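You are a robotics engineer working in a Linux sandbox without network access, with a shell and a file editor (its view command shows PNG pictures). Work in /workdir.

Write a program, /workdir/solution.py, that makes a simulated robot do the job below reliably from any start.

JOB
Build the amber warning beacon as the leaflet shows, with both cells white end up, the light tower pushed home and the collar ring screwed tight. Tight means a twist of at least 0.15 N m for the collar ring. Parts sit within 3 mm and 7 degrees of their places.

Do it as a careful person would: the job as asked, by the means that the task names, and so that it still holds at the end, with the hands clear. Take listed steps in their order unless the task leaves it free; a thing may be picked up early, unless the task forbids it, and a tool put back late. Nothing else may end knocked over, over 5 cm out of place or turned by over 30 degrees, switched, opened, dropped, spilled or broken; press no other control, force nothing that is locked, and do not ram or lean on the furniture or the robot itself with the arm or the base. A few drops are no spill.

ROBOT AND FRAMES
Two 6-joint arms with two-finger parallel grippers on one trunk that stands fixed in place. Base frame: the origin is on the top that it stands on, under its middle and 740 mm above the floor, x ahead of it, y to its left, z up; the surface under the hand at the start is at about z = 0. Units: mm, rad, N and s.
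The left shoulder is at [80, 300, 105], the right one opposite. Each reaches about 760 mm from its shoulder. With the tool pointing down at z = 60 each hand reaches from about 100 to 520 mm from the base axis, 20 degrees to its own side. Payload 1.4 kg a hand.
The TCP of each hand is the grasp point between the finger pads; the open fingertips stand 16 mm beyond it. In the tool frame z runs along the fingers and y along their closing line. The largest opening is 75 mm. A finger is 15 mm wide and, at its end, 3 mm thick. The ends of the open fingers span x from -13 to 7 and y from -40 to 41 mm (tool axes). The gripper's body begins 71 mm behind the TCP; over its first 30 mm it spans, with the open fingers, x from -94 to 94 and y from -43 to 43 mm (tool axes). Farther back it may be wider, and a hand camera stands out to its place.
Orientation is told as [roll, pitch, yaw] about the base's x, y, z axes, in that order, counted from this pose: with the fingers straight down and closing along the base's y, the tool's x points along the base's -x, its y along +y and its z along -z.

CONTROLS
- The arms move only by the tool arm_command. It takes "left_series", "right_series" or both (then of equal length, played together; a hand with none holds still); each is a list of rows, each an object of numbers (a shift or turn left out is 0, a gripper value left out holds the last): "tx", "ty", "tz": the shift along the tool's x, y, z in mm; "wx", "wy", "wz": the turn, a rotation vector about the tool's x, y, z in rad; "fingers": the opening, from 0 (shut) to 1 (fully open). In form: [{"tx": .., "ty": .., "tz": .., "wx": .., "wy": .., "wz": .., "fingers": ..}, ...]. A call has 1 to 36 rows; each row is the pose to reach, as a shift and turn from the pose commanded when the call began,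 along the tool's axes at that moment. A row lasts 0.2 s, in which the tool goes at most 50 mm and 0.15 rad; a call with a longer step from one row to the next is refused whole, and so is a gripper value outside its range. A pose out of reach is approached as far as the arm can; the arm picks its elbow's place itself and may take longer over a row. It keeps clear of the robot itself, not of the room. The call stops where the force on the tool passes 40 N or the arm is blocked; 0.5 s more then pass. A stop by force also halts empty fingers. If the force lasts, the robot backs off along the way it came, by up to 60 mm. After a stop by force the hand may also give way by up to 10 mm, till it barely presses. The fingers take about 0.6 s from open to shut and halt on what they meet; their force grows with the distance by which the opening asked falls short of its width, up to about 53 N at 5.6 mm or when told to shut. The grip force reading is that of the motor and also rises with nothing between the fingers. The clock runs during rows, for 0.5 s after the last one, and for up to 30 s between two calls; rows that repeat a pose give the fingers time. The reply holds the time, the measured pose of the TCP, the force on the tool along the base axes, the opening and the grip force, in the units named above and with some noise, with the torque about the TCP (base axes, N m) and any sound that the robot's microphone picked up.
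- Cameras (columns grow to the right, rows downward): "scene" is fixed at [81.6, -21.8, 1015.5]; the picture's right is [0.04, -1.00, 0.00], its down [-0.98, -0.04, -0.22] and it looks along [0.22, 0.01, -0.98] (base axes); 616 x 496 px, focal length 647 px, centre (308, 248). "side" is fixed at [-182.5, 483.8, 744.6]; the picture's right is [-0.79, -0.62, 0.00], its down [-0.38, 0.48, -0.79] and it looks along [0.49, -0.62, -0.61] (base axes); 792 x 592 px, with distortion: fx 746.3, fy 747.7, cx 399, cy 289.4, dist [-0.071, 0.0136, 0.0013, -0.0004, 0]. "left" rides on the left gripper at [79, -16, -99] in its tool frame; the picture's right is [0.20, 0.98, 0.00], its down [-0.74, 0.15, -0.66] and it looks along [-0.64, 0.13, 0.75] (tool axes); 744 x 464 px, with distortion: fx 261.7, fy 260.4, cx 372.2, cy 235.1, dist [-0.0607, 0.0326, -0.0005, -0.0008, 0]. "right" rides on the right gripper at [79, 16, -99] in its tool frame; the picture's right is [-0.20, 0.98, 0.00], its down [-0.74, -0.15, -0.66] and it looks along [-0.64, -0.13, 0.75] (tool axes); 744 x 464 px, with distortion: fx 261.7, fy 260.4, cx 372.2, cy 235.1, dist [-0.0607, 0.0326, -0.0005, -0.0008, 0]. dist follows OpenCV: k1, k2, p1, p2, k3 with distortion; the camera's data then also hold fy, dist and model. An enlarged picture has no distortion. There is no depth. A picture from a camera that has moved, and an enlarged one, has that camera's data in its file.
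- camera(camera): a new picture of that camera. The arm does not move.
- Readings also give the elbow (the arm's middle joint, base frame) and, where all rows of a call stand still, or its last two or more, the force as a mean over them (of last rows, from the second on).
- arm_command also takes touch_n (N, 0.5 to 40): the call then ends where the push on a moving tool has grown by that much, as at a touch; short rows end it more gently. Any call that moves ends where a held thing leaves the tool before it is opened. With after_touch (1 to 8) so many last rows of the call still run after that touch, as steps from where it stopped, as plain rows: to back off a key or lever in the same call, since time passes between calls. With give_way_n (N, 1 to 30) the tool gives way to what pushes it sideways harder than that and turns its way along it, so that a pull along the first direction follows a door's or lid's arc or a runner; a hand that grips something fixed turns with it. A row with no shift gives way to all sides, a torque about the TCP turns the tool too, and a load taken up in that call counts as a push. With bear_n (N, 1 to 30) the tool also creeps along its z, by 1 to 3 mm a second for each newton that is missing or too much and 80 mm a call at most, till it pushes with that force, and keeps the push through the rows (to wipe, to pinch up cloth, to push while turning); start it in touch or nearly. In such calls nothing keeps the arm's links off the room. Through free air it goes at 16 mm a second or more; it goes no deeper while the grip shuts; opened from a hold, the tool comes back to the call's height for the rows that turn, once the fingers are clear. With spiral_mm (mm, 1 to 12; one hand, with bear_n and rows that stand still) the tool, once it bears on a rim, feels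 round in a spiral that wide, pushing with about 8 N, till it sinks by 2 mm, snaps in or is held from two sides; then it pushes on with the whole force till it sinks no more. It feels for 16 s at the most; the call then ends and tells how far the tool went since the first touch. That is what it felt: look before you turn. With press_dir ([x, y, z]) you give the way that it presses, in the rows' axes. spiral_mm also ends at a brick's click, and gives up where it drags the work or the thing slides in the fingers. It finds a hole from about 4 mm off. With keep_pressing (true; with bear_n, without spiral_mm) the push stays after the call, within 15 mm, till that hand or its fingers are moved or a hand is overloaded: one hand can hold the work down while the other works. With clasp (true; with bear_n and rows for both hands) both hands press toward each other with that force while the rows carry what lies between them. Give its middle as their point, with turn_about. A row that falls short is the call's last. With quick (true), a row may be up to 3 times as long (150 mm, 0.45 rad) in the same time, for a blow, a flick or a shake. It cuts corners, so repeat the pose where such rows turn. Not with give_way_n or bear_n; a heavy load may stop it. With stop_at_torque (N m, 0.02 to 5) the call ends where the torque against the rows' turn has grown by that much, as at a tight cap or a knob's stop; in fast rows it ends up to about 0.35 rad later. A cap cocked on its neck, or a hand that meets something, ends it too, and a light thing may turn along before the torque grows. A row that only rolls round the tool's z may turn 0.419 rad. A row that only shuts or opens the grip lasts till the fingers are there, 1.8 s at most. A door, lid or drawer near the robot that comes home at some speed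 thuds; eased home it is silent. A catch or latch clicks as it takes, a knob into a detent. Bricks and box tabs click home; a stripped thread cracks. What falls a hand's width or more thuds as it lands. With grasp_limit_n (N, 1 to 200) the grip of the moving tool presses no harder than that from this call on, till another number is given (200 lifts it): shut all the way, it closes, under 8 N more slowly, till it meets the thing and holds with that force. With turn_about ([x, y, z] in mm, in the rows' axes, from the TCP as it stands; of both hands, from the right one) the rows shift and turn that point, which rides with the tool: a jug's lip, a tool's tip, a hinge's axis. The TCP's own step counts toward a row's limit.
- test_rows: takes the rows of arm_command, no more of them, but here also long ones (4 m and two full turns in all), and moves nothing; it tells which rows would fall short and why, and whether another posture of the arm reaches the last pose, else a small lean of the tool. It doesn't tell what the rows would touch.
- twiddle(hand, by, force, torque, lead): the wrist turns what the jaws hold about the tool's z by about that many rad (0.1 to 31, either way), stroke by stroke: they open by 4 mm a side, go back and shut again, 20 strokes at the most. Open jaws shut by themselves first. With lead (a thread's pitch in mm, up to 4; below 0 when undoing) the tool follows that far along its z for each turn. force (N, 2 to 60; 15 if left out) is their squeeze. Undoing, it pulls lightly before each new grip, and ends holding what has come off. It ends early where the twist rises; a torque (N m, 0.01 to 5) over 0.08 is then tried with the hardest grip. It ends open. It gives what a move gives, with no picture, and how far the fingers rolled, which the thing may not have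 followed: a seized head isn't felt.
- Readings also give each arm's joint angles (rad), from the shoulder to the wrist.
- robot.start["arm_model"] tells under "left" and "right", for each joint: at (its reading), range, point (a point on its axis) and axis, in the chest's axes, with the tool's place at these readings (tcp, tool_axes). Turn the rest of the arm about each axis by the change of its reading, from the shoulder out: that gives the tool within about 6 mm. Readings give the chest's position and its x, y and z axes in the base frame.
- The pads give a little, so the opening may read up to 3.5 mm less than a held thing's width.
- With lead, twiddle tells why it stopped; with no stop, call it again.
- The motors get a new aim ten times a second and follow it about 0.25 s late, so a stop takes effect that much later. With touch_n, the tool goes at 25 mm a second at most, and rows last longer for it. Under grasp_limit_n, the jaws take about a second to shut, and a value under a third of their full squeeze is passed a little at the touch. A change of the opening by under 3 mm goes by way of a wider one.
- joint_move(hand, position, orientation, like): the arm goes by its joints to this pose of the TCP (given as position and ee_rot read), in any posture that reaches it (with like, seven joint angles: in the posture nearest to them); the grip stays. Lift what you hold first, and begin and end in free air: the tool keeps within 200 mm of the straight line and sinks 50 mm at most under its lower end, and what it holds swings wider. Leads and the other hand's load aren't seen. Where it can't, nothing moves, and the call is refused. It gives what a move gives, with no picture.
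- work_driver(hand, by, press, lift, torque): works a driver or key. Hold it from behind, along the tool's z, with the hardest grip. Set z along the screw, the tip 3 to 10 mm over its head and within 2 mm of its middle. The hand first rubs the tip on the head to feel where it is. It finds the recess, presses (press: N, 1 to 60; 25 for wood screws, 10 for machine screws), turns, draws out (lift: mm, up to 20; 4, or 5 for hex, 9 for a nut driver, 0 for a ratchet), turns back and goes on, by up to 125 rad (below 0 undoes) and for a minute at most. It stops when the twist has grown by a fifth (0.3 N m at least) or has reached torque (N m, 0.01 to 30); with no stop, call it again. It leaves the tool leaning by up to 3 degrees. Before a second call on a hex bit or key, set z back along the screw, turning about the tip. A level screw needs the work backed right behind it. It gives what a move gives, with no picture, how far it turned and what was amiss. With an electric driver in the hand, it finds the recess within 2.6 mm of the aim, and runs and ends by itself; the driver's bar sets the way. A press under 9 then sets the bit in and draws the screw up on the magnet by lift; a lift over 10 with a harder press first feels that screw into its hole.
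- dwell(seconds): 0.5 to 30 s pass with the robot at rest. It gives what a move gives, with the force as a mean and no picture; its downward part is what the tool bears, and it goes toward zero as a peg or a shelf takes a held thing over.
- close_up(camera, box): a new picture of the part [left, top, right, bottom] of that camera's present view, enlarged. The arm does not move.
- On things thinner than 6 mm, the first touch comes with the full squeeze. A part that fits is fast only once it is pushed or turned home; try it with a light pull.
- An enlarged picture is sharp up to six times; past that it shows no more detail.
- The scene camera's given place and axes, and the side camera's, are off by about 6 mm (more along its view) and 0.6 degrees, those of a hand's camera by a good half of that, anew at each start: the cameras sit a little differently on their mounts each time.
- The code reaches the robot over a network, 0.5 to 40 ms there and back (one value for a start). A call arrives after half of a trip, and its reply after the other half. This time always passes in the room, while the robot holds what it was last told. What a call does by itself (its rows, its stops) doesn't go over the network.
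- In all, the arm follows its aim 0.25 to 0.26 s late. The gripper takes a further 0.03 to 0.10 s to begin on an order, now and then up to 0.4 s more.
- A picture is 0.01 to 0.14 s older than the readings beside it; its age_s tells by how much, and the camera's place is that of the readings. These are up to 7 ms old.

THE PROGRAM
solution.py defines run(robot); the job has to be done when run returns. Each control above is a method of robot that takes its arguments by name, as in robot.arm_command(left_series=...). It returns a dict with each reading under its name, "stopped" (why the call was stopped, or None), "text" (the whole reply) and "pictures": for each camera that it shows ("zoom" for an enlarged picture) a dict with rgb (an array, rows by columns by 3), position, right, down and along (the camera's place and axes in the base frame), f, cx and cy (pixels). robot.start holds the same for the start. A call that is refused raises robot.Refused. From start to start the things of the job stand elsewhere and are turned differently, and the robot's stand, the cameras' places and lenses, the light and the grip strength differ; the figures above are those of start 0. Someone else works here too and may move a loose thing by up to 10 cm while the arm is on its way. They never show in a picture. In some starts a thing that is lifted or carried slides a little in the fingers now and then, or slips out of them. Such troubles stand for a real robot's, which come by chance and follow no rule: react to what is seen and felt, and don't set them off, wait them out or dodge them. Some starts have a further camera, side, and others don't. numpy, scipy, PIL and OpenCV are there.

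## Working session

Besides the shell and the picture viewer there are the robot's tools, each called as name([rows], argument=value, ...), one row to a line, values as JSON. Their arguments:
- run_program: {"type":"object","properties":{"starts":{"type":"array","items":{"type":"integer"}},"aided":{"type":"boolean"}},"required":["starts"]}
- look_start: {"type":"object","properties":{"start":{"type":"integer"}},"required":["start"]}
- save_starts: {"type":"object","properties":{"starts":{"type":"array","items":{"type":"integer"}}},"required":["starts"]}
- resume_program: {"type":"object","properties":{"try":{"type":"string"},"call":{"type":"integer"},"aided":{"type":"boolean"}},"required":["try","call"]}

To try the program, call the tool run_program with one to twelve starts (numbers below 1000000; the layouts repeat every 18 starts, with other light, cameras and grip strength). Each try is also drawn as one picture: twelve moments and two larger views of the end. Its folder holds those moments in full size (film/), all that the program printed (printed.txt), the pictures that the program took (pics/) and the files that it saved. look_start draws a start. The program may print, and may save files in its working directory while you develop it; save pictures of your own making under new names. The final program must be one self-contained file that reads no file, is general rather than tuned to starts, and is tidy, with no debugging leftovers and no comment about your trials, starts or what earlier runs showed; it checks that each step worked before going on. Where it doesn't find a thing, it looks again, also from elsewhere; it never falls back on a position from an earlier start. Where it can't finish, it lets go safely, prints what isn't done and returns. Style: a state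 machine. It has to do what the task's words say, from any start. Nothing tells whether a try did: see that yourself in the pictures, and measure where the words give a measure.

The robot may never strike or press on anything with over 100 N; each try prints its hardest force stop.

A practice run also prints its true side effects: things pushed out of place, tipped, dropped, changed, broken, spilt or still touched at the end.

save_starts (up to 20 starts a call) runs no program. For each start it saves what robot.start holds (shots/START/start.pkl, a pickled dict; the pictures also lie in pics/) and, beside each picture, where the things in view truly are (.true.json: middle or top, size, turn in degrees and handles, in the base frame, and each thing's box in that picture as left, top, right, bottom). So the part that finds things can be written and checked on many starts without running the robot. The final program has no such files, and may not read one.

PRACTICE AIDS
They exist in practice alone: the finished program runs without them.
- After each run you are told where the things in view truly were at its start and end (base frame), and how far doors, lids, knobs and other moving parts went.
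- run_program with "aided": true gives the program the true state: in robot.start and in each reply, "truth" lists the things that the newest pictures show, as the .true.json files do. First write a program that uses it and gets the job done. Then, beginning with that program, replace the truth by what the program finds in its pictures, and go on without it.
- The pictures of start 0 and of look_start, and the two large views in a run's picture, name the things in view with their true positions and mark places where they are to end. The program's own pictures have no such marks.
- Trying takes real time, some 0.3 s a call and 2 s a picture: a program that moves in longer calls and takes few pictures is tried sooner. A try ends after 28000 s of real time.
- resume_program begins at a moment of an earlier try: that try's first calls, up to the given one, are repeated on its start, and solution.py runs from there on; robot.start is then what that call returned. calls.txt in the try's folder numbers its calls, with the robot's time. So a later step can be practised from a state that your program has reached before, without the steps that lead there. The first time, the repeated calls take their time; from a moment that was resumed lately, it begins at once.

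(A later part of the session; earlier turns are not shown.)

```bash
cd /workdir && cat src/50_plan.py; cat exp/dev.py; cat exp/common.py; cat exp/a24.py; cat sm.sh lg.sh
```

```text
# ---------------------------------------------------------------- choosing grasps and places

class Handling:
    """How a kind of part is taken and put in: its width, the height of the fingertips above its foot (`lying`: along
    it), how much wider the fingers open to take it and to leave it, and their force. On the way down it is lined up
    at the heights `stops` above its seat, it could catch on a rim at `entry`, and it is let go at one of `releases`."""

    def __init__(self, width, tips, spare, clear, force, stops=(), entry=None, releases=(0,), lying=None):
        self.width, self.tips, self.spare, self.clear, self.force = width, tips, spare, clear, force
        self.stops, self.entry, self.releases, self.lying = stops, entry, releases, lying


HANDLING = {
    "base": Handling(54.6, 22.0, 20, 20, 25),
    "cell": Handling(15.0, 18.0, 16, 4.5, 20, (26, 18), NECK_TOP - WELL_FLOOR, (3, 7, 10), lying=19.5),
    "board": Handling(12.0, 4.6, 16, 5, 20, (20, 11), POST_TIP - POST_SHOULDER),
    "tower": Handling(13.0, 14.0, 16, 5, 30, (22, 12.5), None, (3,), lying=10.5),
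    "seal": Handling(4.4, 1.3, 14, 3.2, 15, (64, 30), None, (22, 28)),
    "lens": Handling(44.0, 22.0, 20, 12, 15, (62, 24, 7), 3.3, lying=42.0),
    "collar": Handling(58.5, 8.0, 16, 13, 20, (72, 44, 14), 10, (1,)),
}
PINCH_WIDTH, PINCH_DEPTH, PINCH_LIFT, SLAB_SPOT = 49.7, 6.3, 20.0, np.array([80.0, 0, HOLDER_TOP])
TIP_EDGE, TIP_HALF = np.array([1.15, 0, FINGERTIP]), 5.85
YAWS, SKEWS, HOVER = np.arange(24) * 15 * DEG, np.array([0, -13, 13, -26, 26]) * DEG, 25.0


class Grasp:
    """The pose of the tool in a part's frame, at the `approach` and (`local`) once the closing fingers have turned
    the part by `skew`. Grasps of one `family` lead to the same choice of poses at the seat."""

    def __init__(self, part, tip, yaw, pitch, width, cost, family, skew=0.0):
        turn = rot(UP * yaw) @ rot([0, pitch, 0]) @ TOOL_DOWN
        tool = frame(tip + UP * TIP_HALF * abs(np.sin(pitch)) - turn @ TIP_EDGE, turn)
        self.local, self.width, self.family = inverse(part.pose) @ tool, width, family
        self.approach = inverse(part.pose) @ upright(tip, skew) @ frame(-tip) @ tool
        self.cost = cost + 12 * max(abs(self.local[2, 1]) - 0.05, 0) + 5 * abs(skew)
        handling = HANDLING[part.kind]
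        self.opening = min(width + (handling.clear if part.parent else handling.spare) + 26 * abs(skew), FULL_OPENING)
        self.rise = max(part.points[:, 2].max() - tip[2], 0) + 14


def grasps(part, final=False):
    """The ways of taking a part as it is or, if `final`, for putting it on its seat. The seal ring is taken by its
    wall; round its boss there is no room for that, and it is pinched from outside."""
    handling, pose, skews = HANDLING[part.kind], part.pose, [0.0] if part.parent else SKEWS
    if part.lying:
        footward = np.arctan2(-pose[1, 2], -pose[0, 2])
        tip = apply(pose, UP * handling.lying) * [1, 1, 0] + UP * max(pose[2, 3] - 5.0, 1.8)
        return [Grasp(part, tip, footward + back * np.pi, pitch * DEG, handling.width,
                      abs(pitch - (35 if back else -35)) / 30 + 3 * back, (back, pitch), skew)
                for skew in skews for back in (0, 1) for pitch in (-35, -30, -24, -18, -12, -6, 0, 12, 24, 30, 35)]
    tip, pitches = pose[:3, 3] + UP * handling.tips, (0, -12, -24, -35, 15)
    if part.on_boss and not final:
        tip[2] = max(pose[2, 3] - PINCH_DEPTH, HOLDER_TOP + 1.3)
        return [Grasp(part, tip, yaw, pitch * DEG, PINCH_WIDTH, abs(pitch) / 25, (yaw, pitch)) for yaw in YAWS for pitch in pitches]
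    if part.kind == "seal":
        return [Grasp(part, apply(pose @ upright(0 * UP, yaw), [0, side * SEAL_WALL, handling.tips]), yaw_of(pose) + yaw,
                      pitch * DEG, handling.width, abs(pitch) / 15, (side, pitch))
                for yaw in YAWS for side in (-1, 1) for pitch in pitches]
    if part.kind in ("board", "tower"):
        widths = (12.0, 17.0) if part.kind == "board" else (13.0, 13.0)
        return [Grasp(part, tip, yaw_of(pose) + k * np.pi / 2, pitch * DEG, widths[k % 2], abs(pitch) / 25, (k, pitch), skew)
                for skew in skews for k in range(4) for pitch in pitches]
    return [Grasp(part, tip, yaw_of(pose) + yaw, pitch * DEG, handling.width, abs(pitch) / 25,
                  (yaw, pitch) if part.shape.period else pitch) for yaw in YAWS for pitch in pitches]


class Plan:
    """An arm takes a part by `grasp` and puts it at `seat` on the base, or else down at `spot` on the table."""

    def __init__(self, arm, grasp, seat=None, release=0.0, spot=None):
        self.arm, self.grasp, self.seat, self.release, self.spot = arm, grasp, seat, release, spot


class Planner:
    def __init__(self, world):
        self.world, self.arms, self.base = world, world.arms, world.base

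    def strain(self, arm, tool, opening, gap, load=None, skip=()):
        """How awkward a pose of the tool is; infinite where it is out of reach or nearer than `gap` to anything.
        Postures near those in which something went wrong count as more awkward."""
        q = arm.joints_for(tool, 3 * DEG)
        if q is None or lowest(self.world.hand(arm, q, opening)) < 1.2:
            return np.inf
        room = self.world.room(arm, q, opening, load, skip)
        if room < gap:
            return np.inf
        return (2 * max(0, 1 - arm.slack(q) / (20 * DEG)) ** 2 + 2 * max(0, 1 - room / (4 * gap)) ** 2
                + 0.15 * abs(q[5]) + 0.15 * abs(q[4])
                + sum(np.exp(-norm(q - failed) ** 2 / 0.1) for other, failed in self.world.shunned if other is arm))

    def pick_cost(self, arm, part, tool, grasp):
        """The fingertips may come close to what the part rests on, be that the base or the holder."""
        gap, skip = 0.5 if part.parent else 3.0, [part]
        if part.kind == "seal" and (part.on_boss or self.strain(arm, tool, grasp.opening, 0.5, skip=skip) < np.inf):
            skip.append(self.world.holder)
        cost = grasp.cost + self.strain(arm, tool, grasp.opening, gap, skip=skip)
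        if cost < np.inf:
            cost += 0.3 * self.strain(arm, shifted(tool, UP * grasp.rise), grasp.opening, 1.5 * gap, skip=skip)
            cost += self.screening(part, tool @ inverse(grasp.local), (tool @ arm.mount)[:3, 3])
        return cost

    def screening(self, part, pose, eye):
        """How much it counts that other things hide a part at this pose from an eye."""
        centre, shares = apply(pose, part.shape.cloud.mean(0)), np.linspace(0.3, 0.9, 12)
        line = eye + shares[:, None] * (centre - eye)
        gaps = [(other.shape.distance(apply(inverse(other.pose), line)) / shares).min()
                for other in self.world.around(part, centre) if not carried_by(part, [other, other.parent])
                and not carried_by(other, [part]) and (part.kind, other.kind) != ("seal", "holder")]
        return float(np.clip(2 - min(gaps, default=np.inf) / 5, 0, 3))

    def seats(self, part):
        """Where a part may go, in the base's frame."""
        fitted = [other for other in self.world.parts if other.fitted]
        if part.kind == "cell":
            taken = [other.local[0, 3] for other in fitted if other.kind == "cell"]
            places = [(x, 0, WELL_FLOOR) for x in (-WELL_X, WELL_X) if all(abs(x - other) > 5 for other in taken)]
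        else:
            places = [(0, 0, SEAT_HEIGHTS[part.kind])]
        return [upright(place, yaw) for place in places for yaw in ((0, np.pi) if part.shape.period else YAWS)]

    def best_seat(self, arm, part, local, width, enough=0.0, gap=1.0):
        """The cost, seat and height of release that suit a part held with the tool at `local`."""
        handling, best = HANDLING[part.kind], (np.inf, None, None)
        opening = min(width + handling.clear, FULL_OPENING)
        for seat, (rank, release) in itertools.product(self.seats(part), enumerate(handling.releases)):
            tool = self.base.pose @ seat @ local
            cost = 0.5 * rank
            if cost < best[0]:
                cost += self.strain(arm, shifted(tool, UP * release), opening, gap, skip=[part])
            if cost < best[0]:
                cost += 0.3 * self.strain(arm, shifted(tool, UP * handling.stops[0]), opening, 2 * gap, skip=[part])
            if cost < best[0]:
                best = cost, seat, release
            if best[0] < enough:
                break
        return best

    def picks(self, part, arms):
        """The best way of taking a part for each arm and family of grasps, as (cost, arm, grasp), best first."""
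        best = {}
        for arm, grasp in itertools.product(arms, grasps(part)):
            cost = self.pick_cost(arm, part, part.pose @ grasp.approach, grasp) + arm.handicap
            if cost < best.get((arm, grasp.family), [np.inf])[0]:
                best[arm, grasp.family] = cost, arm, grasp
        return sorted(best.values(), key=first)

    def direct(self, part):
        """The best plan that takes a part from where it is to its seat, if there is one."""
        best = np.inf, None
        for cost, arm, grasp in self.picks(part, self.arms):
            if cost < best[0]:
                more, seat, release = self.best_seat(arm, part, grasp.local, grasp.width)
                if cost + more < best[0]:
                    best = cost + more, Plan(arm, grasp, seat, release)
        return best

    def spots(self, part, ideal):
        """Free places on the table, those nearest to `ideal` first."""
        reach = np.linalg.norm(part.points[:, :2] - part.pose[:2, 3], axis=1).max()
        places = np.array([(x, y, 2.0) for x in range(130, 421, 15) for y in range(-480, 121, 15)], float)
        for thing in self.world.fixtures + self.world.obstacles + self.world.parts:
            if not carried_by(thing, [part]):
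                places = places[thing.shape.distance(apply(inverse(thing.pose), places)) > reach + thing.margin + 20]
        return places[np.argsort(np.linalg.norm(places[:, :2] - ideal[:2], axis=1))] * [1, 1, 0]

    def moved(self, part, place, turn):
        """The pose of a part when it is turned and set down at another place on the table."""
        height = part.pose[2, 3] if part.lying else 0.0
        return frame(place + UP * height, rot(UP * turn) @ part.pose[:3, :3])

    def finals(self, part, within=0.0):
        """The grasps by which a part can be put on its seat, as (cost, arm, grasp): the best, and all within so much."""
        options = [(grasp.cost + arm.handicap, arm, grasp) for arm, grasp in itertools.product(self.arms, grasps(part, True))]
        seat_costs, found, best = {}, [], np.inf
        for cost, arm, grasp in sorted(options, key=first):
            if cost > best + within:
                break
            if (arm, grasp.family) not in seat_costs:
                seat_costs[arm, grasp.family] = self.best_seat(arm, part, grasp.local, grasp.width, enough=0.5)[0]
            found.append((cost + seat_costs[arm, grasp.family], arm, grasp))
            best = min(best, found[-1][0])
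        return sorted((item for item in found if item[0] < min(best + within + 1e-6, np.inf)), key=first)

    def carry(self, part, picks, pose, limit):
        """The best of these picks by which a part can also be set down at `pose`, as a plan."""
        costs = [(cost + self.pick_cost(arm, part, pose @ grasp.local, grasp) - grasp.cost, arm, grasp)
                 for cost, arm, grasp in picks]
        cost, arm, grasp = min(costs, key=first, default=(np.inf, None, None))
        return Plan(arm, grasp, spot=pose) if cost < np.inf and cost < picks[0][0] + limit else None

    def staged(self, part):
        """A plan that sets a part down where and how it can be taken straight to its seat, if there is one."""
        finals, picks = self.finals(part, 0.3), self.picks(part, self.arms)[:4]
        finals = finals[::max(1, len(finals) // 6)]
        for limit in (0.8, 2.0, 6.0) if finals and picks else ():
            foot = finals[0][1].foot
            ideal = foot + unit((part.pose[:3, 3] - foot) * [1, 1, 0]) * 310
            for place, turn in itertools.product(self.spots(part, ideal)[:120:4], sorted(wrapped(YAWS), key=abs)):
                pose = self.moved(part, place, turn)
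                if any(self.pick_cost(arm, part, pose @ grasp.local, grasp) < grasp.cost + limit for _, arm, grasp in finals):
                    plan = self.carry(part, picks, pose, limit)
                    if plan:
                        return plan
        return None

    def unseating(self, part):
        """A plan that takes the seal ring from its boss straight across to the holder's slab, or else to the table."""
        holder, picks = self.world.holder, self.picks(part, self.arms)[:30]
        slab = [] if holder.lost else [apply(holder.pose, SLAB_SPOT)]
        for limit, place in itertools.product((2.5, 6.0), slab + list(self.spots(part, part.middle)[:40:4])):
            shift = place + UP * (PINCH_DEPTH + 2.7) - part.pose[:3, 3]
            way = [share * shift * [1, 1, 0] + UP * PINCH_LIFT for share in (0.25, 0.5, 0.75, 1)] + [shift]
            for cost, arm, grasp in picks:
                tools = (shifted(part.pose @ grasp.local, step) for step in way)
                if all(cost + self.strain(arm, tool, grasp.opening, 3, skip=[part, holder]) < picks[0][0] + limit for tool in tools):
                    return Plan(arm, grasp, spot=shifted(part.pose, shift))
        return None

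    def aside(self, arm, part):
        """A free place at which the held part can be laid down, or else be let go as it is, close to the table."""
        spots = self.spots(part, arm.foot + unit((part.middle - arm.foot) * [1, 1, 0]) * 300)[:160:8]
        as_held, opening = shifted(part.pose, -UP * part.points[:, 2].min()), min(arm.opening + 12, FULL_OPENING)
        postures = [posture for posture in POSTURES[part.kind] if posture[2, 3] < 10] + [as_held]
        for posture, drop, place, yaw in itertools.product(postures, (0, 4, 10), spots, YAWS):
            spot = shifted(posed(part.shape, posture, place, yaw), UP * drop)
            if all(self.strain(arm, shifted(spot, UP * height) @ inverse(part.local), opening, 3, skip=[part]) < 2
                   for height in (0, HOVER)):
                return spot
        raise Setback(f"no place to lay the {part.kind} down")

    def astride(self, yaw, tips, base=None):
        """The tool pointing down along the beacon's axis, with the fingertips at this height."""
        turn, base = rot(UP * yaw) @ TOOL_DOWN, self.base.pose if base is None else base
        return frame(apply(base, UP * tips) - turn @ TIP_EDGE, turn)

    def outward(self, arm):
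        return float(np.arctan2(*(self.base.pose[:3, 3] - arm.foot)[1::-1]))

    def free_yaws(self, arm):
        """The longest run of yaws, in clockwise order, through which the hand can turn astride the beacon."""
        yaws = self.outward(arm) + np.arange(120, -121, -6) * DEG
        runs = itertools.groupby(yaws, lambda yaw: self.strain(arm, self.astride(yaw, 45), 72, 8, skip=[self.base]) < np.inf)
< truncated lines 244-262 >
...es / 34) if strokes > 15 else np.inf
        for part in sorted(parts, key=lambda part: not part.lying):
            if total < limit:
                total += min(map(first, self.finals(part)), default=np.inf) + 8 * self.hemmed_in(part)
        base.mark = mark
        return total

    def site(self, parts):
        """A plan that sets the base where these parts are easier to fit; None if it stands well enough."""
        base, picks = self.base, self.picks(self.base, self.arms)
        best = self.site_cost(base.pose, parts) - 1.2, None
        if not picks or best[0] < 0.4 * len(parts) - 1.2:
            return None
        foot, here = self.arms[0].foot, base.pose[:3, 3] * [1, 1, 0]
        ideal = foot + unit((here - foot) * [1, 1, 0]) * 285
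        for place, side in itertools.product([here, *self.spots(base, ideal)[:240:6]], (-30 * DEG, 30 * DEG)):
            turn = wrapped(np.arctan2(*(place - foot)[1::-1]) + side - yaw_of(base.pose), np.pi)
            pose, effort = self.moved(base, place, turn), norm(place - here) / 300
            cost = effort + self.site_cost(pose, parts, best[0] - effort)
            plan = self.carry(base, picks[:12], pose, 2.0) if cost < best[0] else None
            if plan:
                best = cost, plan
        return best[1]

    def viewpoints(self, arm, part, yaws=(0, -0.7, 0.7, -1.4, 1.4)):
        """Poses of the tool from which the hand's camera sees a part well, the best first."""
        target = part.middle + UP * self.world.top(part)
        outward = np.arctan2(*(target - arm.foot)[1::-1])
        for gap, yaw, pitch in itertools.product((40, 60, 85), yaws, (0, -18, -35, -50)):
            turn = rot(UP * (outward + yaw)) @ rot([0, pitch * DEG, 0]) @ TOOL_DOWN
            tool = frame(target - turn @ [12, 0, FINGERTIP + gap], turn)
            if self.strain(arm, tool, FULL_OPENING, 12) < 3:
                yield tool


# ---- practice hooks
import os, pickle, time, sys, traceback
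from PIL import Image
np.set_printoptions(precision=2, suppress=True, linewidth=220)
LOG = open('log.txt', 'w'); DEV = dict(n=0, calls=0, t=0.0, views=[], link=None, rec=[])
os.makedirs('my', exist_ok=True)
class TooLong(Exception): pass
def log(*a): print('[%d %.0fs]' % (DEV['calls'], DEV['t']), *a, file=LOG, flush=True)
def tw(t): return '%s %s' % (np.asarray(t[:3]).round(2), (np.asarray(t[3:]) / DEG).round(1))
def ps(p): return '%s yaw %.1f tilt %.1f' % (p[:3, 3].round(1), yaw_of(p) / DEG, tilt_of(p) / DEG)
class Counting:
    def __init__(s, robot): s.robot = robot; s.start = robot.start; s.Refused = robot.Refused
    def __getattr__(s, name):
        f = getattr(s.robot, name)
        def call(**k):
            r = f(**k); DEV['calls'] += 1; DEV['t'] = r.get('time_s', DEV['t'])
            if DEV['t'] > 1500: raise TooLong()
            if 'truth' in r: DEV['truth'] = r['truth']
            if name not in ('camera', 'close_up'):
                side = k.get('hand') or ('left' if 'left_series' in k else 'right')
                extra = {a: b for a, b in k.items() if not a.endswith('series')}
                txt = [l for l in r['text'].split('\n') if l and not l.startswith(('left_', 'right_', 'chest', 'time_s', 'truth', 'head pan')) and 'joints allow' not in l]
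                log('  ', name[:3], side[0], len(k.get(side + '_series', [])), extra or '', 'F', r[side + '_force'], 'T', r[side + '_torque'], 'w', r[side + '_width'], r[side + '_gripper_force'], r['stopped'] or '', ' | '.join(txt)[:400])
            return r
        return call
def overlay(view, items, text):
    im = (255 * (view.rgb / 255) ** 0.7).astype(np.uint8).copy()
    for shape, pose, screens in items:
        view.screens = screens; t = Trace(view, shape, pose)
        if not len(t.chosen): continue
        sc = view.scale(pose[:3, 3]); g, s = find_edges(view, t, max(.3 * sc, 2))
        for p, gg, ss in zip(t.pixels, g, s):
            ok = abs(gg) < max(.22 * sc, 1.2) and ss > .12
            cv2.circle(im, tuple(int(round(v * 16)) for v in p), 18, (0, 255, 0) if ok else (255, 0, 255), -1, cv2.LINE_AA, 4)
    cv2.putText(im, text, (4, im.shape[0] - 8), 0, .5, (255, 255, 0), 1, cv2.LINE_AA)
    return im
_find = find
def find(view, shape, pose, doubt):
    r = _find(view, shape, pose, doubt); kind = next((k for k, v in SHAPES.items() if v.edges[0] is shape.edges[0]), '?')
    DEV['views'].append((view, shape, r, list(view.screens), kind, pose, doubt))
    return r
_look = Hands.look
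def look(self, arm, *parts, **k):
    DEV['views'] = []; q = arm.joints; tool = arm.pose; out = _look(self, arm, *parts, **k); V = DEV['views']
    name = '%03d_%s' % (DEV['calls'], '_'.join(p.kind for p in parts)); view = V[0][0]
    Image.fromarray(overlay(view, [(v[1], v[2].pose, v[3]) for v in V], name + ' ' + ' '.join('%.2f' % v[2].quality for v in V))).save('my/%s.jpg' % name, quality=85)
    DEV['rec'].append(dict(name=name, side=arm.side, q=q, tool=tool, opening=arm.opening, camera=view.pose, focal=view.focal, centre=view.centre, held=arm.held and arm.held.kind,
                           fits=[dict(kind=v[4], pose=v[2].pose, quality=v[2].quality, expected=v[5], doubt=v[6]) for v in V], world=[(p.kind, p.pose, p.fitted) for p in self.world.parts]))
    for v in V: log('look', v[4], 'q %.2f n %d' % (v[2].quality, v[2].count), 'moved', tw(twist_to(v[5], v[2].pose)), 'sd', np.sqrt(np.diag(v[6]))[:3].round(1), '->', ps(v[2].pose))
    return out
Hands.look = look
def wrap(cls, name, show=None):
    f = getattr(cls, name)
    def g(self, *a, **k):
        log(name.upper(), *[getattr(x, 'kind', None) or getattr(x, 'side', None) or (x if isinstance(x, (int, float, str)) else '') for x in a])
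        t0 = time.process_time(); r = f(self, *a, **k)
        if show: log(name, '=>', show(self, r), 'cpu %.1f' % (time.process_time() - t0))
        return r
    setattr(cls, name, g)
def dump(obj, tag):
    class P(pickle.Pickler):
        def persistent_id(s, o):
            if o is obj.hands.link: return ('link',)
            if isinstance(o, type) and o.__name__ in globals() and globals()[o.__name__] is o: return ('cls', o.__name__)
            if isinstance(o, Shape):
                for k, v in SHAPES.items():
                    if v is o: return ('shape', k)
    obj.saved_reply = {k: v for k, v in obj.hands.link.reply.items() if k != 'pictures'}
    keep = obj.survey.views, obj.survey.finds, obj.setback; obj.survey.views, obj.survey.finds, obj.setback = [], [], None
    with open('state_%d.pkl' % DEV['calls'], 'wb') as f: P(f).dump(obj)
    obj.survey.views, obj.survey.finds, obj.setback = keep
    log('STATE', DEV['calls'], tag)
def undump(path, link):
    class U(pickle.Unpickler):
        def persistent_load(s, i): return link if i[0] == 'link' else globals()[i[1]] if i[0] == 'cls' else SHAPES[i[1]]
    DEV['calls'] = int(path.split('_')[-1][:-4])
    return U(open(path, 'rb')).load()
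def shot(link, tag, P=None, half=40, cams=('side', 'scene')):
    for cam in cams:
        pic = link.camera(cam)
        if P is not None:
            v = View(pic); u = v.project(np.array(P, float)); h = max(half * v.scale(np.array(P, float)), v.size[1] / 12); w = h * v.size[0] / v.size[1]
            pic = link.close_up(cam, [u[0] - w, u[1] - h, u[0] + w, u[1] + h])
        Image.fromarray(pic['rgb']).save('my/%03d_%s_%s.png' % (DEV['calls'], tag, cam))
for n in ('pick', 'insert', 'align', 'put_down', 'inspect', 'calibrate', 'centre_seal', 'straddle'): wrap(Hands, n)
wrap(Hands, 'press_home', lambda s, r: r)
wrap(Arm, 'find_fingers', lambda s, r: (len(s.mount_fixes), s.mount_fixes and tw(s.mount_fixes[-1])))
wrap(Hands, 'unseat'); wrap(Planner, 'unseating', lambda s, r: showplan(r)); wrap(Hands, 'enter'); wrap(Hands, 'plug'); wrap(Hands, 'press_on')
def showplan(p): return p and (p.arm.side, np.round(p.grasp.family, 2).tolist(), 'skew %.0f' % (norm(twist_to(p.grasp.local, p.grasp.approach)[3:]) / DEG), p.release, p.spot is not None and ps(p.spot))
wrap(Planner, 'direct', lambda s, r: (round(r[0], 2), showplan(r[1]))); wrap(Planner, 'staged', lambda s, r: showplan(r)); wrap(Planner, 'site', lambda s, r: showplan(r))
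wrap(Screwing, 'height', lambda s, r: '%.1f turned %.0f' % (r, s.turned / DEG)); wrap(Screwing, 'tighten', lambda s, r: r)
_turn = Screwing.turn
def turn(self, yaws, press):
    r = _turn(self, yaws, press); log('turn %.0f press %.0f lag %.3f twist %.3f z %.1f' % (yaws[-1] / DEG, press, r, self.twist(r), self.arm.pose[2, 3])); return r
Screwing.turn = turn
_scan = Survey.scan
def scan(self, camera, wide, marked, thorough):
    t0 = time.process_time(); before = self.lost(); _scan(self, camera, wide, marked, thorough)
    if before: log('scan', camera, 'cpu %.0f' % (time.process_time() - t0), 'found', [(p.kind, *p.middle[:2].round().astype(int).tolist(), max([round(float(f[0]), 2) for f in self.finds if f[1] == p.kind and norm(middle_of(p.shape, f[2]) - p.middle) < 5], default=0)) for p in before if not p.lost], 'lost', [p.kind for p in self.world.parts if p.lost])
Survey.scan = scan
def state(name):
    f = getattr(Job, name)
    def g(self):
        if name in ('site', 'fetch', 'fit', 'screw', 'tighten', 'search', 'check', 'unseat', 'settle'): dump(self, name)
        log('==', name.upper(), self.due and self.due.kind)
        try: return f(self)
        except Setback as e: log('!! SETBACK', name, e, '|', ' < '.join('%s:%d' % (fr.name, fr.lineno) for fr in traceback.extract_tb(e.__traceback__)[::-1][:4])); raise
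    g.__name__ = name; setattr(Job, name, g)
for n in ('search', 'measure', 'site', 'fetch', 'set_aside', 'fit', 'check', 'screw', 'tighten', 'recover', 'finish', 'settle', 'unseat'): state(n)
_target = Hands.target
def target(self, arm, part):
    t = _target(self, arm, part); e = twist_to(t, part.pose); ax = unit((part.pose[:3, 3] - arm.camera[:3, 3]) * [1, 1, 0])
    log('  off %s away %.2f side %.2f h %.2f' % (part.kind, e[:3] @ ax, e[:3] @ np.cross(UP, ax), e[2]), (e[3:] / DEG).round(1)); return t
Hands.target = target
RESUME = None
def run(robot):
    try:
        if RESUME:
            job = undump(RESUME, Link(Counting(robot))); job.begin = job.decide
            job.hands.link.reply = {**job.saved_reply, **job.hands.link.reply}
        else: job = Job(Counting(robot))
        job.run()
    except Exception: log(traceback.format_exc()); print(traceback.format_exc()[-600:])
    pickle.dump(DEV['rec'], open('rec.pkl', 'wb')); log('END cpu %.0f' % time.process_time())
import sys,os,glob,pickle,json,time
from PIL import Image
for f in sorted(glob.glob('/workdir/src/[0-8]*.py')): exec(compile(open(f).read(),f,'exec'))
np.set_printoptions(precision=2,suppress=True,linewidth=200)
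def load(run):
    R=pickle.load(open(f'{run}/rec.pkl','rb'))
    for r in R: r['pic']=dict(r['cam'],rgb=np.array(Image.open(f"{run}/{r['file']}").convert('RGB')))
    return R
def draw(view,items,gamma=0.7,text=None):
    im=(255*(view.rgb/255)**gamma).astype(np.uint8).copy()
    for shape,pose in items:
        t=Trace(view,shape,pose)
        if not len(t.chosen): continue
        sc=view.scale(pose[:3,3]); g,s=find_edges(view,t,max(.3*sc,2))
        for p,gg,ss in zip(t.pixels,g,s):
            ok=abs(gg)<max(.22*sc,1.2) and ss>.12
            cv2.circle(im,tuple(int(round(v*16)) for v in p),18,(0,255,0) if ok else (255,0,255),-1,cv2.LINE_AA,4)
    if text: cv2.putText(im,text,(4,im.shape[0]-8),0,.5,(255,255,0),1,cv2.LINE_AA)
    return im
def sheet(ims,out,cols=2,w=None):
    if w: ims=[cv2.resize(i,(w,int(i.shape[0]*w/i.shape[1])),interpolation=cv2.INTER_AREA) for i in ims]
    H=max(i.shape[0] for i in ims);W=max(i.shape[1] for i in ims); M=np.zeros((H*((len(ims)+cols-1)//cols),W*cols,3),np.uint8)
    for k,i in enumerate(ims): M[k//cols*H:k//cols*H+i.shape[0],k%cols*W:k%cols*W+i.shape[1]]=i
    Image.fromarray(M).save(out)
class FakeLink:
    def __init__(s,start=0): s.reply=pickle.load(open(f'/workdir/shots/{start}/start.pkl','rb'))
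def state(path):
    link=FakeLink()
    class U(pickle.Unpickler):
        def persistent_load(s,i): return link if i[0]=='link' else globals()[i[1]] if i[0]=='cls' else SHAPES[i[1]]
    H=U(open(path,'rb')).load(); link.reply={**link.reply,**getattr(H,'saved_reply',{})}; return H
def ps(p): return '%s yaw %.1f tilt %.1f'%(p[:3,3].round(1),yaw_of(p)/DEG,tilt_of(p)/DEG)
def get(H,kind): return next(p for p in H.world.parts if p.kind==kind)
def recs(run):
    R=pickle.load(open(f'/workdir/runs/{run}/rec.pkl','rb')); J={}
    files=sorted(glob.glob(f'/workdir/runs/{run}/pics/*_zoom.json'),key=lambda f:int(os.path.basename(f).split('_')[0])); ds=[json.load(open(f)) for f in files]; i=0
    for r in R:
        for j in range(i,len(ds)):
            if abs(ds[j]['f']-r['focal'][0])<.06 and abs(ds[j]['cx']-.5-r['centre'][0])<.06 and abs(ds[j]['cy']-.5-r['centre'][1])<.06: r['file']=files[j][:-5]+'.png'; r['data']=ds[j]; i=j+1; break
    return [r for r in R if 'file' in r]
def view_of(r,skip=()):
    v=View(dict(r['data'],rgb=np.array(Image.open(r['file']).convert('RGB'))),r['camera']); v.screens=[(Shape([],[Fingers(r['opening'],1.2)]),r['tool'])]; return v
exec(open('/workdir/exp/common.py').read())
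for run,k in (('042_start158',168),('042_start160',88),('042_start155',103)):
    J=state(f'/workdir/runs/{run}/state_{k}.pkl'); part=J.due; t0=time.time()
    c,p=J.planner.direct(part); s=J.planner.staged(part)
    sh=lambda p: p and (p.arm.side,p.grasp.family,round(norm(twist_to(p.grasp.local,p.grasp.approach)[3:])/DEG),p.spot is not None and ps(p.spot))
    print(run,c,sh(p),sh(s),round(time.time()-t0,1))
    print([(round(c,1),a.side,g.family) for c,a,g in J.planner.picks(part,J.world.arms)[:8]])
# cell fits with the new edges
for run in ('042_start155','042_start160'):
    for r in recs(run):
        for f in r['fits']:
            if f['kind']=='cell' and tilt_of(f['pose'])>1 and f['quality']>0.25:
                v=view_of(r); v.screens+=[(SHAPES[k],p) for k,p,_ in r['world'] if k!='cell']
                n=find(v,SHAPES['cell'],f['expected'],f['doubt']); print(r['name'],'%.2f -> %.2f'%(f['quality'],n.quality),twist_to(f['pose'],n.pose)[:3])
#!/bin/bash
# sm.sh run: setbacks and ends of all starts of a run
for d in $(ls -d runs/$1_start* | sort -t t -k3 -n); do k=${d##*start}; echo "--- $k (layout $((k%18))) $(tail -1 $d/log.txt | cut -c1-60) $(grep -o 'tighten => .\{5\}' $d/log.txt | tail -1) $(tail -1 $d/printed.txt | cut -c1-70)"; grep 'SETBACK\|Error' $d/log.txt | sed 's/!! SETBACK//; s/ < g:[0-9]*//g' | cut -c1-${2:-150} | head -${3:-8}; done
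#!/bin/bash
# lg.sh run start: the log without looks and arm calls
grep -v 'look \|  off \|FINGERS\|fingers =>\|ENTER\|  arm [rl]\|STATE\|ALIGN\|\] turn \|STRADDLE\|\] HEIGHT\|\] DIRECT\|\] PICK\|\] INSERT\|\] INSPECT\|== MEASURE' runs/$1_start$2/log.txt | cut -c1-200 | uniq | awk '{k=$0; sub(/^\[[0-9]* [0-9]*s\] /,"",k); if (!(seen[$0]++)) print}'
```

```bash
cd /workdir && cat src/30_arm.py; sed -n 240,265p src/50_plan.py
```

```text
# ---------------------------------------------------------------- the arms

TOOL_DOWN = np.diag([-1.0, 1.0, -1.0])
UPPER_ARM, FOREARM, WRIST, HAND = 264.0, np.array([-60.0, 0, 245.0]), 74.0, np.array([44.0, 0, 166.2])
FULL_OPENING, FINGERTIP, MAX_ROWS, NO_LIMIT, MAX_LAG = 75.0, 16.0, 36, 200, 0.03
STIFFNESS = np.array([80.0, 80.0, 80.0, 10.0, 10.0, 10.0])
# Along a finger: z, the x of its slanting back edge, and its thickness. Its straight front edge is at x = 7.
FINGER_Z = np.array([-76, -62, -52, -45, -33, -10, 16.0])
FINGER_BACK = np.array([-96, -94, -64, -56, -45, -27.5, -4.7])
FINGER_THICKNESS = np.array([27, 27, 24.5, 21.6, 16.7, 7.3, 2.9])
PEDESTAL = Tube(48, 0, 140)
# How far an arm may be off: six joint zeros, a shift and turn of its foot, a shift and turn of its tool.
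ARM_ERRORS = np.r_[[3 * DEG] * 6, [15.0] * 3, [1.2 * DEG] * 3, [1.5] * 3, [0.4 * DEG] * 3]


class Fingers:
    """Both fingers at one opening, as a solid in the tool frame, grown by `margin`."""

    def __init__(self, opening, margin):
        self.opening, self.margin = opening, margin

    def distance(self, points):
        x, y, z = points[..., 0], np.abs(points[..., 1]) - self.opening / 2, points[..., 2]
        return np.max([x - 7, np.interp(z, FINGER_Z, FINGER_BACK) - x, -y, y - np.interp(z, FINGER_Z, FINGER_THICKNESS),
                       z - FINGERTIP], 0) - self.margin


def finger_shape(opening):
    edges = []
    for k in (-1, 1):
        def at(x, y, z):
            return x, k * (opening / 2 + y), z
        edges += [Line(at(7, 3.22, 14), at(7.2, 7.32, -9.5), "dark", (0, -k, 0)),
                  Line(at(7.2, 8.15, -12.5), at(7.5, 21.6, -45), "dark", (0, -k, 0)),
                  Line(at(5.5, 0, 15.7), at(-3.2, 0, 15.7), "dark", -UP), Line(at(7, 1, 16), at(7, 1.8, 16), "dark", -UP),
                  Line(at(-6.2, 0, 14.3), at(-31, 0.86, -14), "dark", (1, 0, -0.5))]
    return Shape(edges, [Fingers(opening, -1.5)], np.pi)


@functools.lru_cache(None)
def hand_spheres(opening, side):
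    """The gripper and its camera as rows of x, y, z and radius in the tool frame."""
    rows = []
    for z, k in itertools.product((16, 13, 10, 6, 2, -3, -10, -18, -26, -35, -45, -54, -62), (-1, 1)):
        back, thickness = np.interp(z, FINGER_Z, FINGER_BACK), np.interp(z, FINGER_Z, FINGER_THICKNESS)
        for x in np.linspace(back, 7, 2 + int((7 - back) / (3.0 if z > 0 else 9.0))):
            rows += [(x, k * (opening / 2 + y), z, 0) for y in (0, thickness)]
    wide = max(opening / 2 + 13, 30)
    rows += [(x, y, -85, 15) for x in np.linspace(-83, 0, 5) for y in np.linspace(-wide, wide, 5)]
    rows += [(-50, 0, -120, 44), (-44, 0, -160, 38), (87, 17 if side == "right" else -17, -108, 21)]
    rows += [(x, 0, -122, 16) for x in (5, 30, 55)]
    return np.array(rows, float)


def cross_matrix(v):
    return np.array([[0, -v[2], v[1]], [v[2], 0, -v[0]], [-v[1], v[0], 0]])


class Arm:
    """One arm. Joint angles are as read; poses are true ones, as far as `errors` is calibrated."""

    def __init__(self, link, side):
        self.link, self.side = link, side
        start = link.reply
        model = start["arm_model"][side]
        self.foot = np.array(start["chest position"]) + [*model["point"][0][:2], 0]
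        self.limits = np.array(model["range"])[[0, 1, 3, 4, 5, 6]]
        self.limits[4] -= np.pi / 2
        if side == "left":
            self.limits[0] = -self.limits[0, ::-1]
        self.errors = np.zeros(18)
        self.command, self.lag = self.reading, np.zeros(6)
        self.home = self.idle = self.joints
        self.picture = start["pictures"][side]
        self.mount = self.given_mount = inverse(self.reading) @ camera_pose(self.picture)
        self.held, self.calibrated, self.mount_fixes = None, False, []

    @property
    def reading(self):
        roll, pitch, yaw = self.link.reply[self.side + "_ee_rot"]
        turn = rot([0, 0, yaw]) @ rot([0, pitch, 0]) @ rot([roll, 0, 0])
        return frame(self.link.reply[self.side + "_position"], turn @ TOOL_DOWN)

    @property
    def joints(self):
        return self.solve(self.reading, strict=False)

    @property
    def opening(self):
        return self.link.reply[self.side + "_width"]

    @property
    def grip_force(self):
        return self.link.reply[self.side + "_gripper_force"]

    @property
    def pose(self):
        return self.pose_at(self.joints)

    @property
    def camera(self):
        return self.pose @ self.mount

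    @property
    def fingers(self):
        """The shape and pose of the fingers, which hide things from the hand's camera."""
        return Shape([], [Fingers(self.opening, 1.2)]), self.pose

    @property
    def handicap(self):
        """What it adds to the cost of a plan to use this arm."""
        return 0.0 if self.calibrated else 3.0

    def outline(self, q):
        """The arm at these joint angles, in a few spheres."""
        hand = hand_spheres(FULL_OPENING, self.side)[::4]
        return np.vstack([np.c_[apply(self.pose_at(q), hand[:, :3]), hand[:, 3] + 5], self.link_spheres(q)])

    def lookout(self, swing, radius):
        """The joint angles at which the hand points down from well above the table."""
        return self.solve(upright(self.foot * [1, 1, 0], swing * DEG) @ frame([radius, 0, 150], TOOL_DOWN))

    def chain(self, q):
        """The ideal arm: its tool pose, and each joint's axis and a point on it."""
        x, y = np.eye(3)[:2]
        base = rot(UP * q[0])
        upper, fore, wrist = (base @ rot(y * angle) for angle in np.cumsum(q[1:4]))
        tool = wrist @ rot(x * q[4]) @ rot(UP * q[5])
        points = np.cumsum([self.foot, 20 * base[:, 0], UPPER_ARM * upper[:, 2], fore @ FOREARM, WRIST * wrist[:, 2],
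                            0 * UP], 0)
        axes = np.array([UP, base[:, 1], base[:, 1], base[:, 1], wrist[:, 0], tool[:, 2]])
        return frame(points[5] + tool @ HAND, tool), axes, points

    def solve(self, pose, strict=True):
        """The ideal arm's joints for a tool pose; None where it is out of reach, if strict."""
        wrist = pose[:3, 3] - pose[:3, :3] @ HAND - self.foot
        swing = np.arctan2(wrist[1], wrist[0])
        local = rot(-UP * swing) @ pose[:3, :3]
        pitch = np.arctan2(local[0, 2], local[2, 2])
        out, high = np.hypot(*wrist[:2]) - 20 - WRIST * np.sin(pitch), wrist[2] - WRIST * np.cos(pitch)
        fore = norm(FOREARM)
        cosine = (out ** 2 + high ** 2 - UPPER_ARM ** 2 - fore ** 2) / (2 * UPPER_ARM * fore)
        if strict and abs(cosine) > 0.93:
            return None
        bend = np.arccos(np.clip(cosine, -1, 1))
        shoulder = np.arctan2(out, high) - np.arctan2(fore * np.sin(bend), UPPER_ARM + fore * np.cos(bend))
        elbow = bend - np.arctan2(FOREARM[0], FOREARM[2])
        return np.array([swing, shoulder, elbow, wrapped(pitch - shoulder - elbow),
                         np.arcsin(np.clip(-local[1, 2], -1, 1)), np.arctan2(local[1, 0], local[1, 1])])

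    def corrections(self):
        foot = nudged(frame(self.foot), self.errors[6:12]) @ frame(-self.foot)
        return foot, nudged(np.eye(4), self.errors[12:])

    def pose_at(self, q):
        foot, tool = self.corrections()
        return foot @ self.chain(q + self.errors[:6])[0] @ tool

    def joints_for(self, pose, margin=0.0):
        """The readings at which the tool truly has this pose, or None where that is beyond the arm."""
        foot, tool = self.corrections()
        true = self.solve(inverse(foot) @ pose @ inverse(tool))
        if true is None:
            return None
        q = true - self.errors[:6]
        return q if min(self.slack(q), self.slack(true)) >= margin else None

    def slack(self, q):
        return min((q - self.limits[:, 0]).min(), (self.limits[:, 1] - q).min())

    def error_jacobian(self, q, point):
        """How a point that rides with the tool is shifted and turned by each of the arm's errors."""
        pose, axes, points = self.chain(q + self.errors[:6])
        blocks = [np.vstack([np.cross(axes, point - points).T, axes.T])]
        for turn, origin in ((np.eye(3), self.foot), (pose[:3, :3], pose[:3, 3])):
            blocks.append(np.block([[turn, -cross_matrix(point - origin) @ turn], [np.zeros((3, 3)), turn]]))
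        return np.hstack(blocks)

    def link_spheres(self, q):
        """The upper arm, the elbow, the forearm and the wrist."""
        _, axes, points = self.chain(q + self.errors[:6])
        points = apply(self.corrections()[0], points)
        centres = [*np.linspace(points[1], points[2], 6)[1:], *np.linspace(points[2], points[3], 6)[1:],
                   (points[3] + points[4]) / 2 - 40 * axes[4], points[4] - 20 * axes[4], points[4] - 58 * axes[4]]
        return np.c_[centres, [42] * 4 + [64] + [42] * 4 + [52] + [42] * 3]

    def own_gap(self, q, opening):
        """The gap between the hand and the arm's own foot and upper arm, if these joint angles were the true ones."""
        pose, _, points = self.chain(q)
        spheres = hand_spheres(round(opening), self.side)
        centres, upper = apply(pose, spheres[:, :3]), np.linspace(points[1], points[2], 6)[1:5]
        to_upper = np.linalg.norm(centres[:, None] - upper, axis=-1).min(1) - 34
        return float((np.minimum(to_upper, PEDESTAL.distance(centres - self.foot * [1, 1, 0])) - spheres[:, 3]).min())

    def effort(self, a, b, stride, swing):
        """How many rows it takes from one posture to another, at `stride` mm and `swing` rad a row."""
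        poses = [self.chain(q)[0] for q in np.linspace(a, b, 5)]
        twists = np.array([twist_to(*pair) for pair in zip(poses, poses[1:])])
        return int(4 * max(np.linalg.norm(twists[:, :3], axis=1).max() / stride,
                           np.linalg.norm(twists[:, 3:], axis=1).max() / swing)) + 1

    @property
    def aim(self):
        """The posture that the arm was last told to take."""
        return self.solve(self.command, strict=False) + self.lag

    def play(self, path, fingers=None, adapt=True, **options):
        """Runs through these joint angles, a row each if it can, and tells why it was stopped, if it was. With
        `adapt`, most of what the arm falls short by is made up for in the next call."""
        path = [q for a, b in zip([self.aim, *path], path) for q in np.linspace(a, b, self.effort(a, b, 46, 0.14) + 1)[1:]]
        for begin in range(0, len(path), MAX_ROWS):
            goals, rows = [self.chain(q - self.lag)[0] for q in path[begin:begin + MAX_ROWS]], []
            for goal in goals:
                step = inverse(self.command) @ goal
                rows.append(dict(zip(("tx", "ty", "tz", "wx", "wy", "wz"), map(float, (*step[:3, 3], *rotvec(step))))))
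                if fingers is not None:
                    rows[-1]["fingers"] = float(np.clip(fingers / FULL_OPENING, 0, 1))
            reply = self.link.call("arm_command", **{self.side + "_series": rows}, **options)
            fell_short = "out of reach" in reply["text"]
            self.command = self.reading if reply["stopped"] or fell_short else goals[-1]
            if reply["stopped"] or "leant on" in reply["text"]:
                return reply["stopped"] or "it leant on something"
            if fell_short and np.abs(self.joints - path[:begin + MAX_ROWS][-1]).max() > 0.04:
                return "it fell short"
        if adapt and not fell_short:
            self.lag = np.clip(self.lag + 0.6 * np.clip(self.joints - path[-1], -0.02, 0.02), -MAX_LAG, MAX_LAG)
        return None

    def sweep(self, waypoints, fingers=None):
        """Moves by the joints through these postures, at an easy pace."""
        path = [self.joints]
        for q in waypoints:
            path += list(np.linspace(path[-1], q, self.effort(path[-1], q, 30, 0.12) + 1)[1:])
        stopped = self.play(path[1:-1] + [path[-2] * 0.3 + path[-1] * 0.7, path[-1]], fingers)
        if stopped:
            raise Setback(f"the {self.side} arm did not get there: {stopped}")

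    def straining(self, q, force, point, torque=0.0):
        """The aim at which the soft joints, held at `q`, push down on `point` and twist about the vertical."""
        _, axes, points = self.chain(q + self.errors[:6])
        levers = apply(inverse(self.corrections()[0]), point) - points
        return q + (np.cross(axes, levers) @ UP * -force / 1000 + axes @ UP * torque) / STIFFNESS

    def push(self, pose, force, point, rows=3):
        """Aims for a pose and, on top of that, pushes down on `point` with `force`."""
        q = self.joints_for(pose)
        if q is None or self.play([self.straining(q, force, point)] * rows, adapt=False):
            raise Setback(f"the {self.side} hand could not push")

    def line(self, goal, step):
        """The postures along a straight way to a pose, `step` mm apart."""
        start = self.pose
        twist = twist_to(start, goal)
        count = int(max(norm(twist[:3]) / step, norm(twist[3:]) / 0.1)) + 1
        path = [self.joints_for(nudged(start, twist * (k + 1) / count)) for k in range(count)]
        if any(q is None for q in path):
            raise Setback(f"a pose is out of the {self.side} arm's reach")
        return path

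    def glide(self, goal, step=12.0, tolerance=None, adapt=True):
        """Goes straight to a pose and, if a tolerance is given, corrects until it is that near. A thing that is only
        pinched, not held, may be reported as lost when it gives in the fingers; the move goes on then."""
        for _ in range(6):
            stopped = self.play(self.line(goal, step), adapt=adapt)
            if stopped and (self.held or "left the tool" not in stopped):
                raise Setback(f"the {self.side} hand did not get there: {stopped}")
            if not stopped and (tolerance is None or norm(twist_to(self.pose, goal)[:3]) < tolerance):
                return

    def stay(self, rows=1, fingers=None, **options):
        return self.play([self.aim] * rows, fingers, adapt=False, **options)

    def open_to(self, opening):
        """Sets the fingers to an opening and waits for them."""
        for _ in range(3):
            if abs(self.opening - opening) > 1.2:
                self.stay(1, opening, grasp_limit_n=NO_LIMIT)

    def rise(self, height, step=12.0):
        """Draws the hand straight up, by as much of `height` as the arm can."""
        for share in (1.0, 0.75, 0.5, 0.25):
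            goal = shifted(self.pose, UP * height * share)
            if self.joints_for(goal, DEG) is not None:
                return self.glide(goal, step)

    def snap(self, points, pad):
        """An enlarged picture of these points, with `pad` mm to spare around them."""
        wide = View(self.picture, self.camera)
        pixels, spare = wide.project(points), pad * wide.scale(points.mean(0))
        low, high = pixels.min(0) - spare, pixels.max(0) + spare
        size = wide.size * np.clip(((high - low) / wide.size).max(), 1 / 5.9, 1)
        corner = np.clip((low + high - size) / 2, 0, wide.size - size)
        return View(self.link.close_up(self.side, [*corner, *(corner + size)]), self.camera)

    def find_fingers(self):
        """Corrects the camera's place on the hand by where it sees the open fingers."""
        shape, pose = finger_shape(self.opening), self.pose
        view = self.snap(apply(pose, shape.cloud[shape.cloud[:, 2] > -16]), 8)
        spread = np.r_[[5.0] * 3, [0.006] * 3]
        result = fit(view, shape, search(view, shape, pose, 9, 1.0)[0][1], spread, 3.0)
        result = fit(view, shape, result.pose, spread, 1.0)
        if result.quality > 0.55:
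            self.mount_fixes.append(twist_to(self.given_mount, inverse(result.pose) @ self.camera))
            self.mount = nudged(self.given_mount, np.median(self.mount_fixes, 0))


class Link:
    """The way to the robot; keeps the newest readings."""

    def __init__(self, robot):
        self.robot, self.reply, self.sounds = robot, robot.start, []

    def call(self, control, **arguments):
        try:
            reply = getattr(self.robot, control)(**arguments)
        except self.robot.Refused as refusal:
            raise Setback(f"the robot refused a call: {refusal}") from refusal
        self.reply = {**self.reply, **reply}
        self.sounds += [line for line in reply["text"].splitlines() if line.startswith("heard")]
        return reply

    def close_up(self, camera, box):
        return self.call("close_up", camera=camera, box=[int(edge) for edge in box])["pictures"]["zoom"]

    def camera(self, camera):
        return self.call("camera", camera=camera)["pictures"][camera]


    def free_yaws(self, arm):
        """The longest run of yaws, in clockwise order, through which the hand can turn astride the beacon."""
        yaws = self.outward(arm) + np.arange(120, -121, -6) * DEG
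        runs = itertools.groupby(yaws, lambda yaw: self.strain(arm, self.astride(yaw, 45), 72, 8, skip=[self.base]) < np.inf)
        return max((list(run) for free, run in runs if free), key=len, default=[])

    def stroke(self, arm):
        yaws = self.free_yaws(arm)
        if len(yaws) < 12:
            raise Setback("no room to turn the hand about the beacon")
        return yaws

    def hemmed_in(self, part):
        """Whether there is no easy way to take a part."""
        return all(self.pick_cost(arm, part, part.pose @ grasp.approach, grasp) > grasp.cost + 2.5
                   for arm, grasp in itertools.product(self.arms, grasps(part)))

    def site_cost(self, pose, parts, limit=np.inf):
        """How awkward it is to fit these parts with the base at this pose."""
        base, mark = self.base, self.base.mark
        base.mark = Landmark(pose, NUDGED)
        strokes = len(self.free_yaws(self.arms[0]))
        total = 4 * max(0, 1 - strokes / 34) if strokes > 15 else np.inf
        for part in sorted(parts, key=lambda part: not part.lying):
            if total < limit:
                total += min(map(first, self.finals(part)), default=np.inf) + 8 * self.hemmed_in(part)
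```

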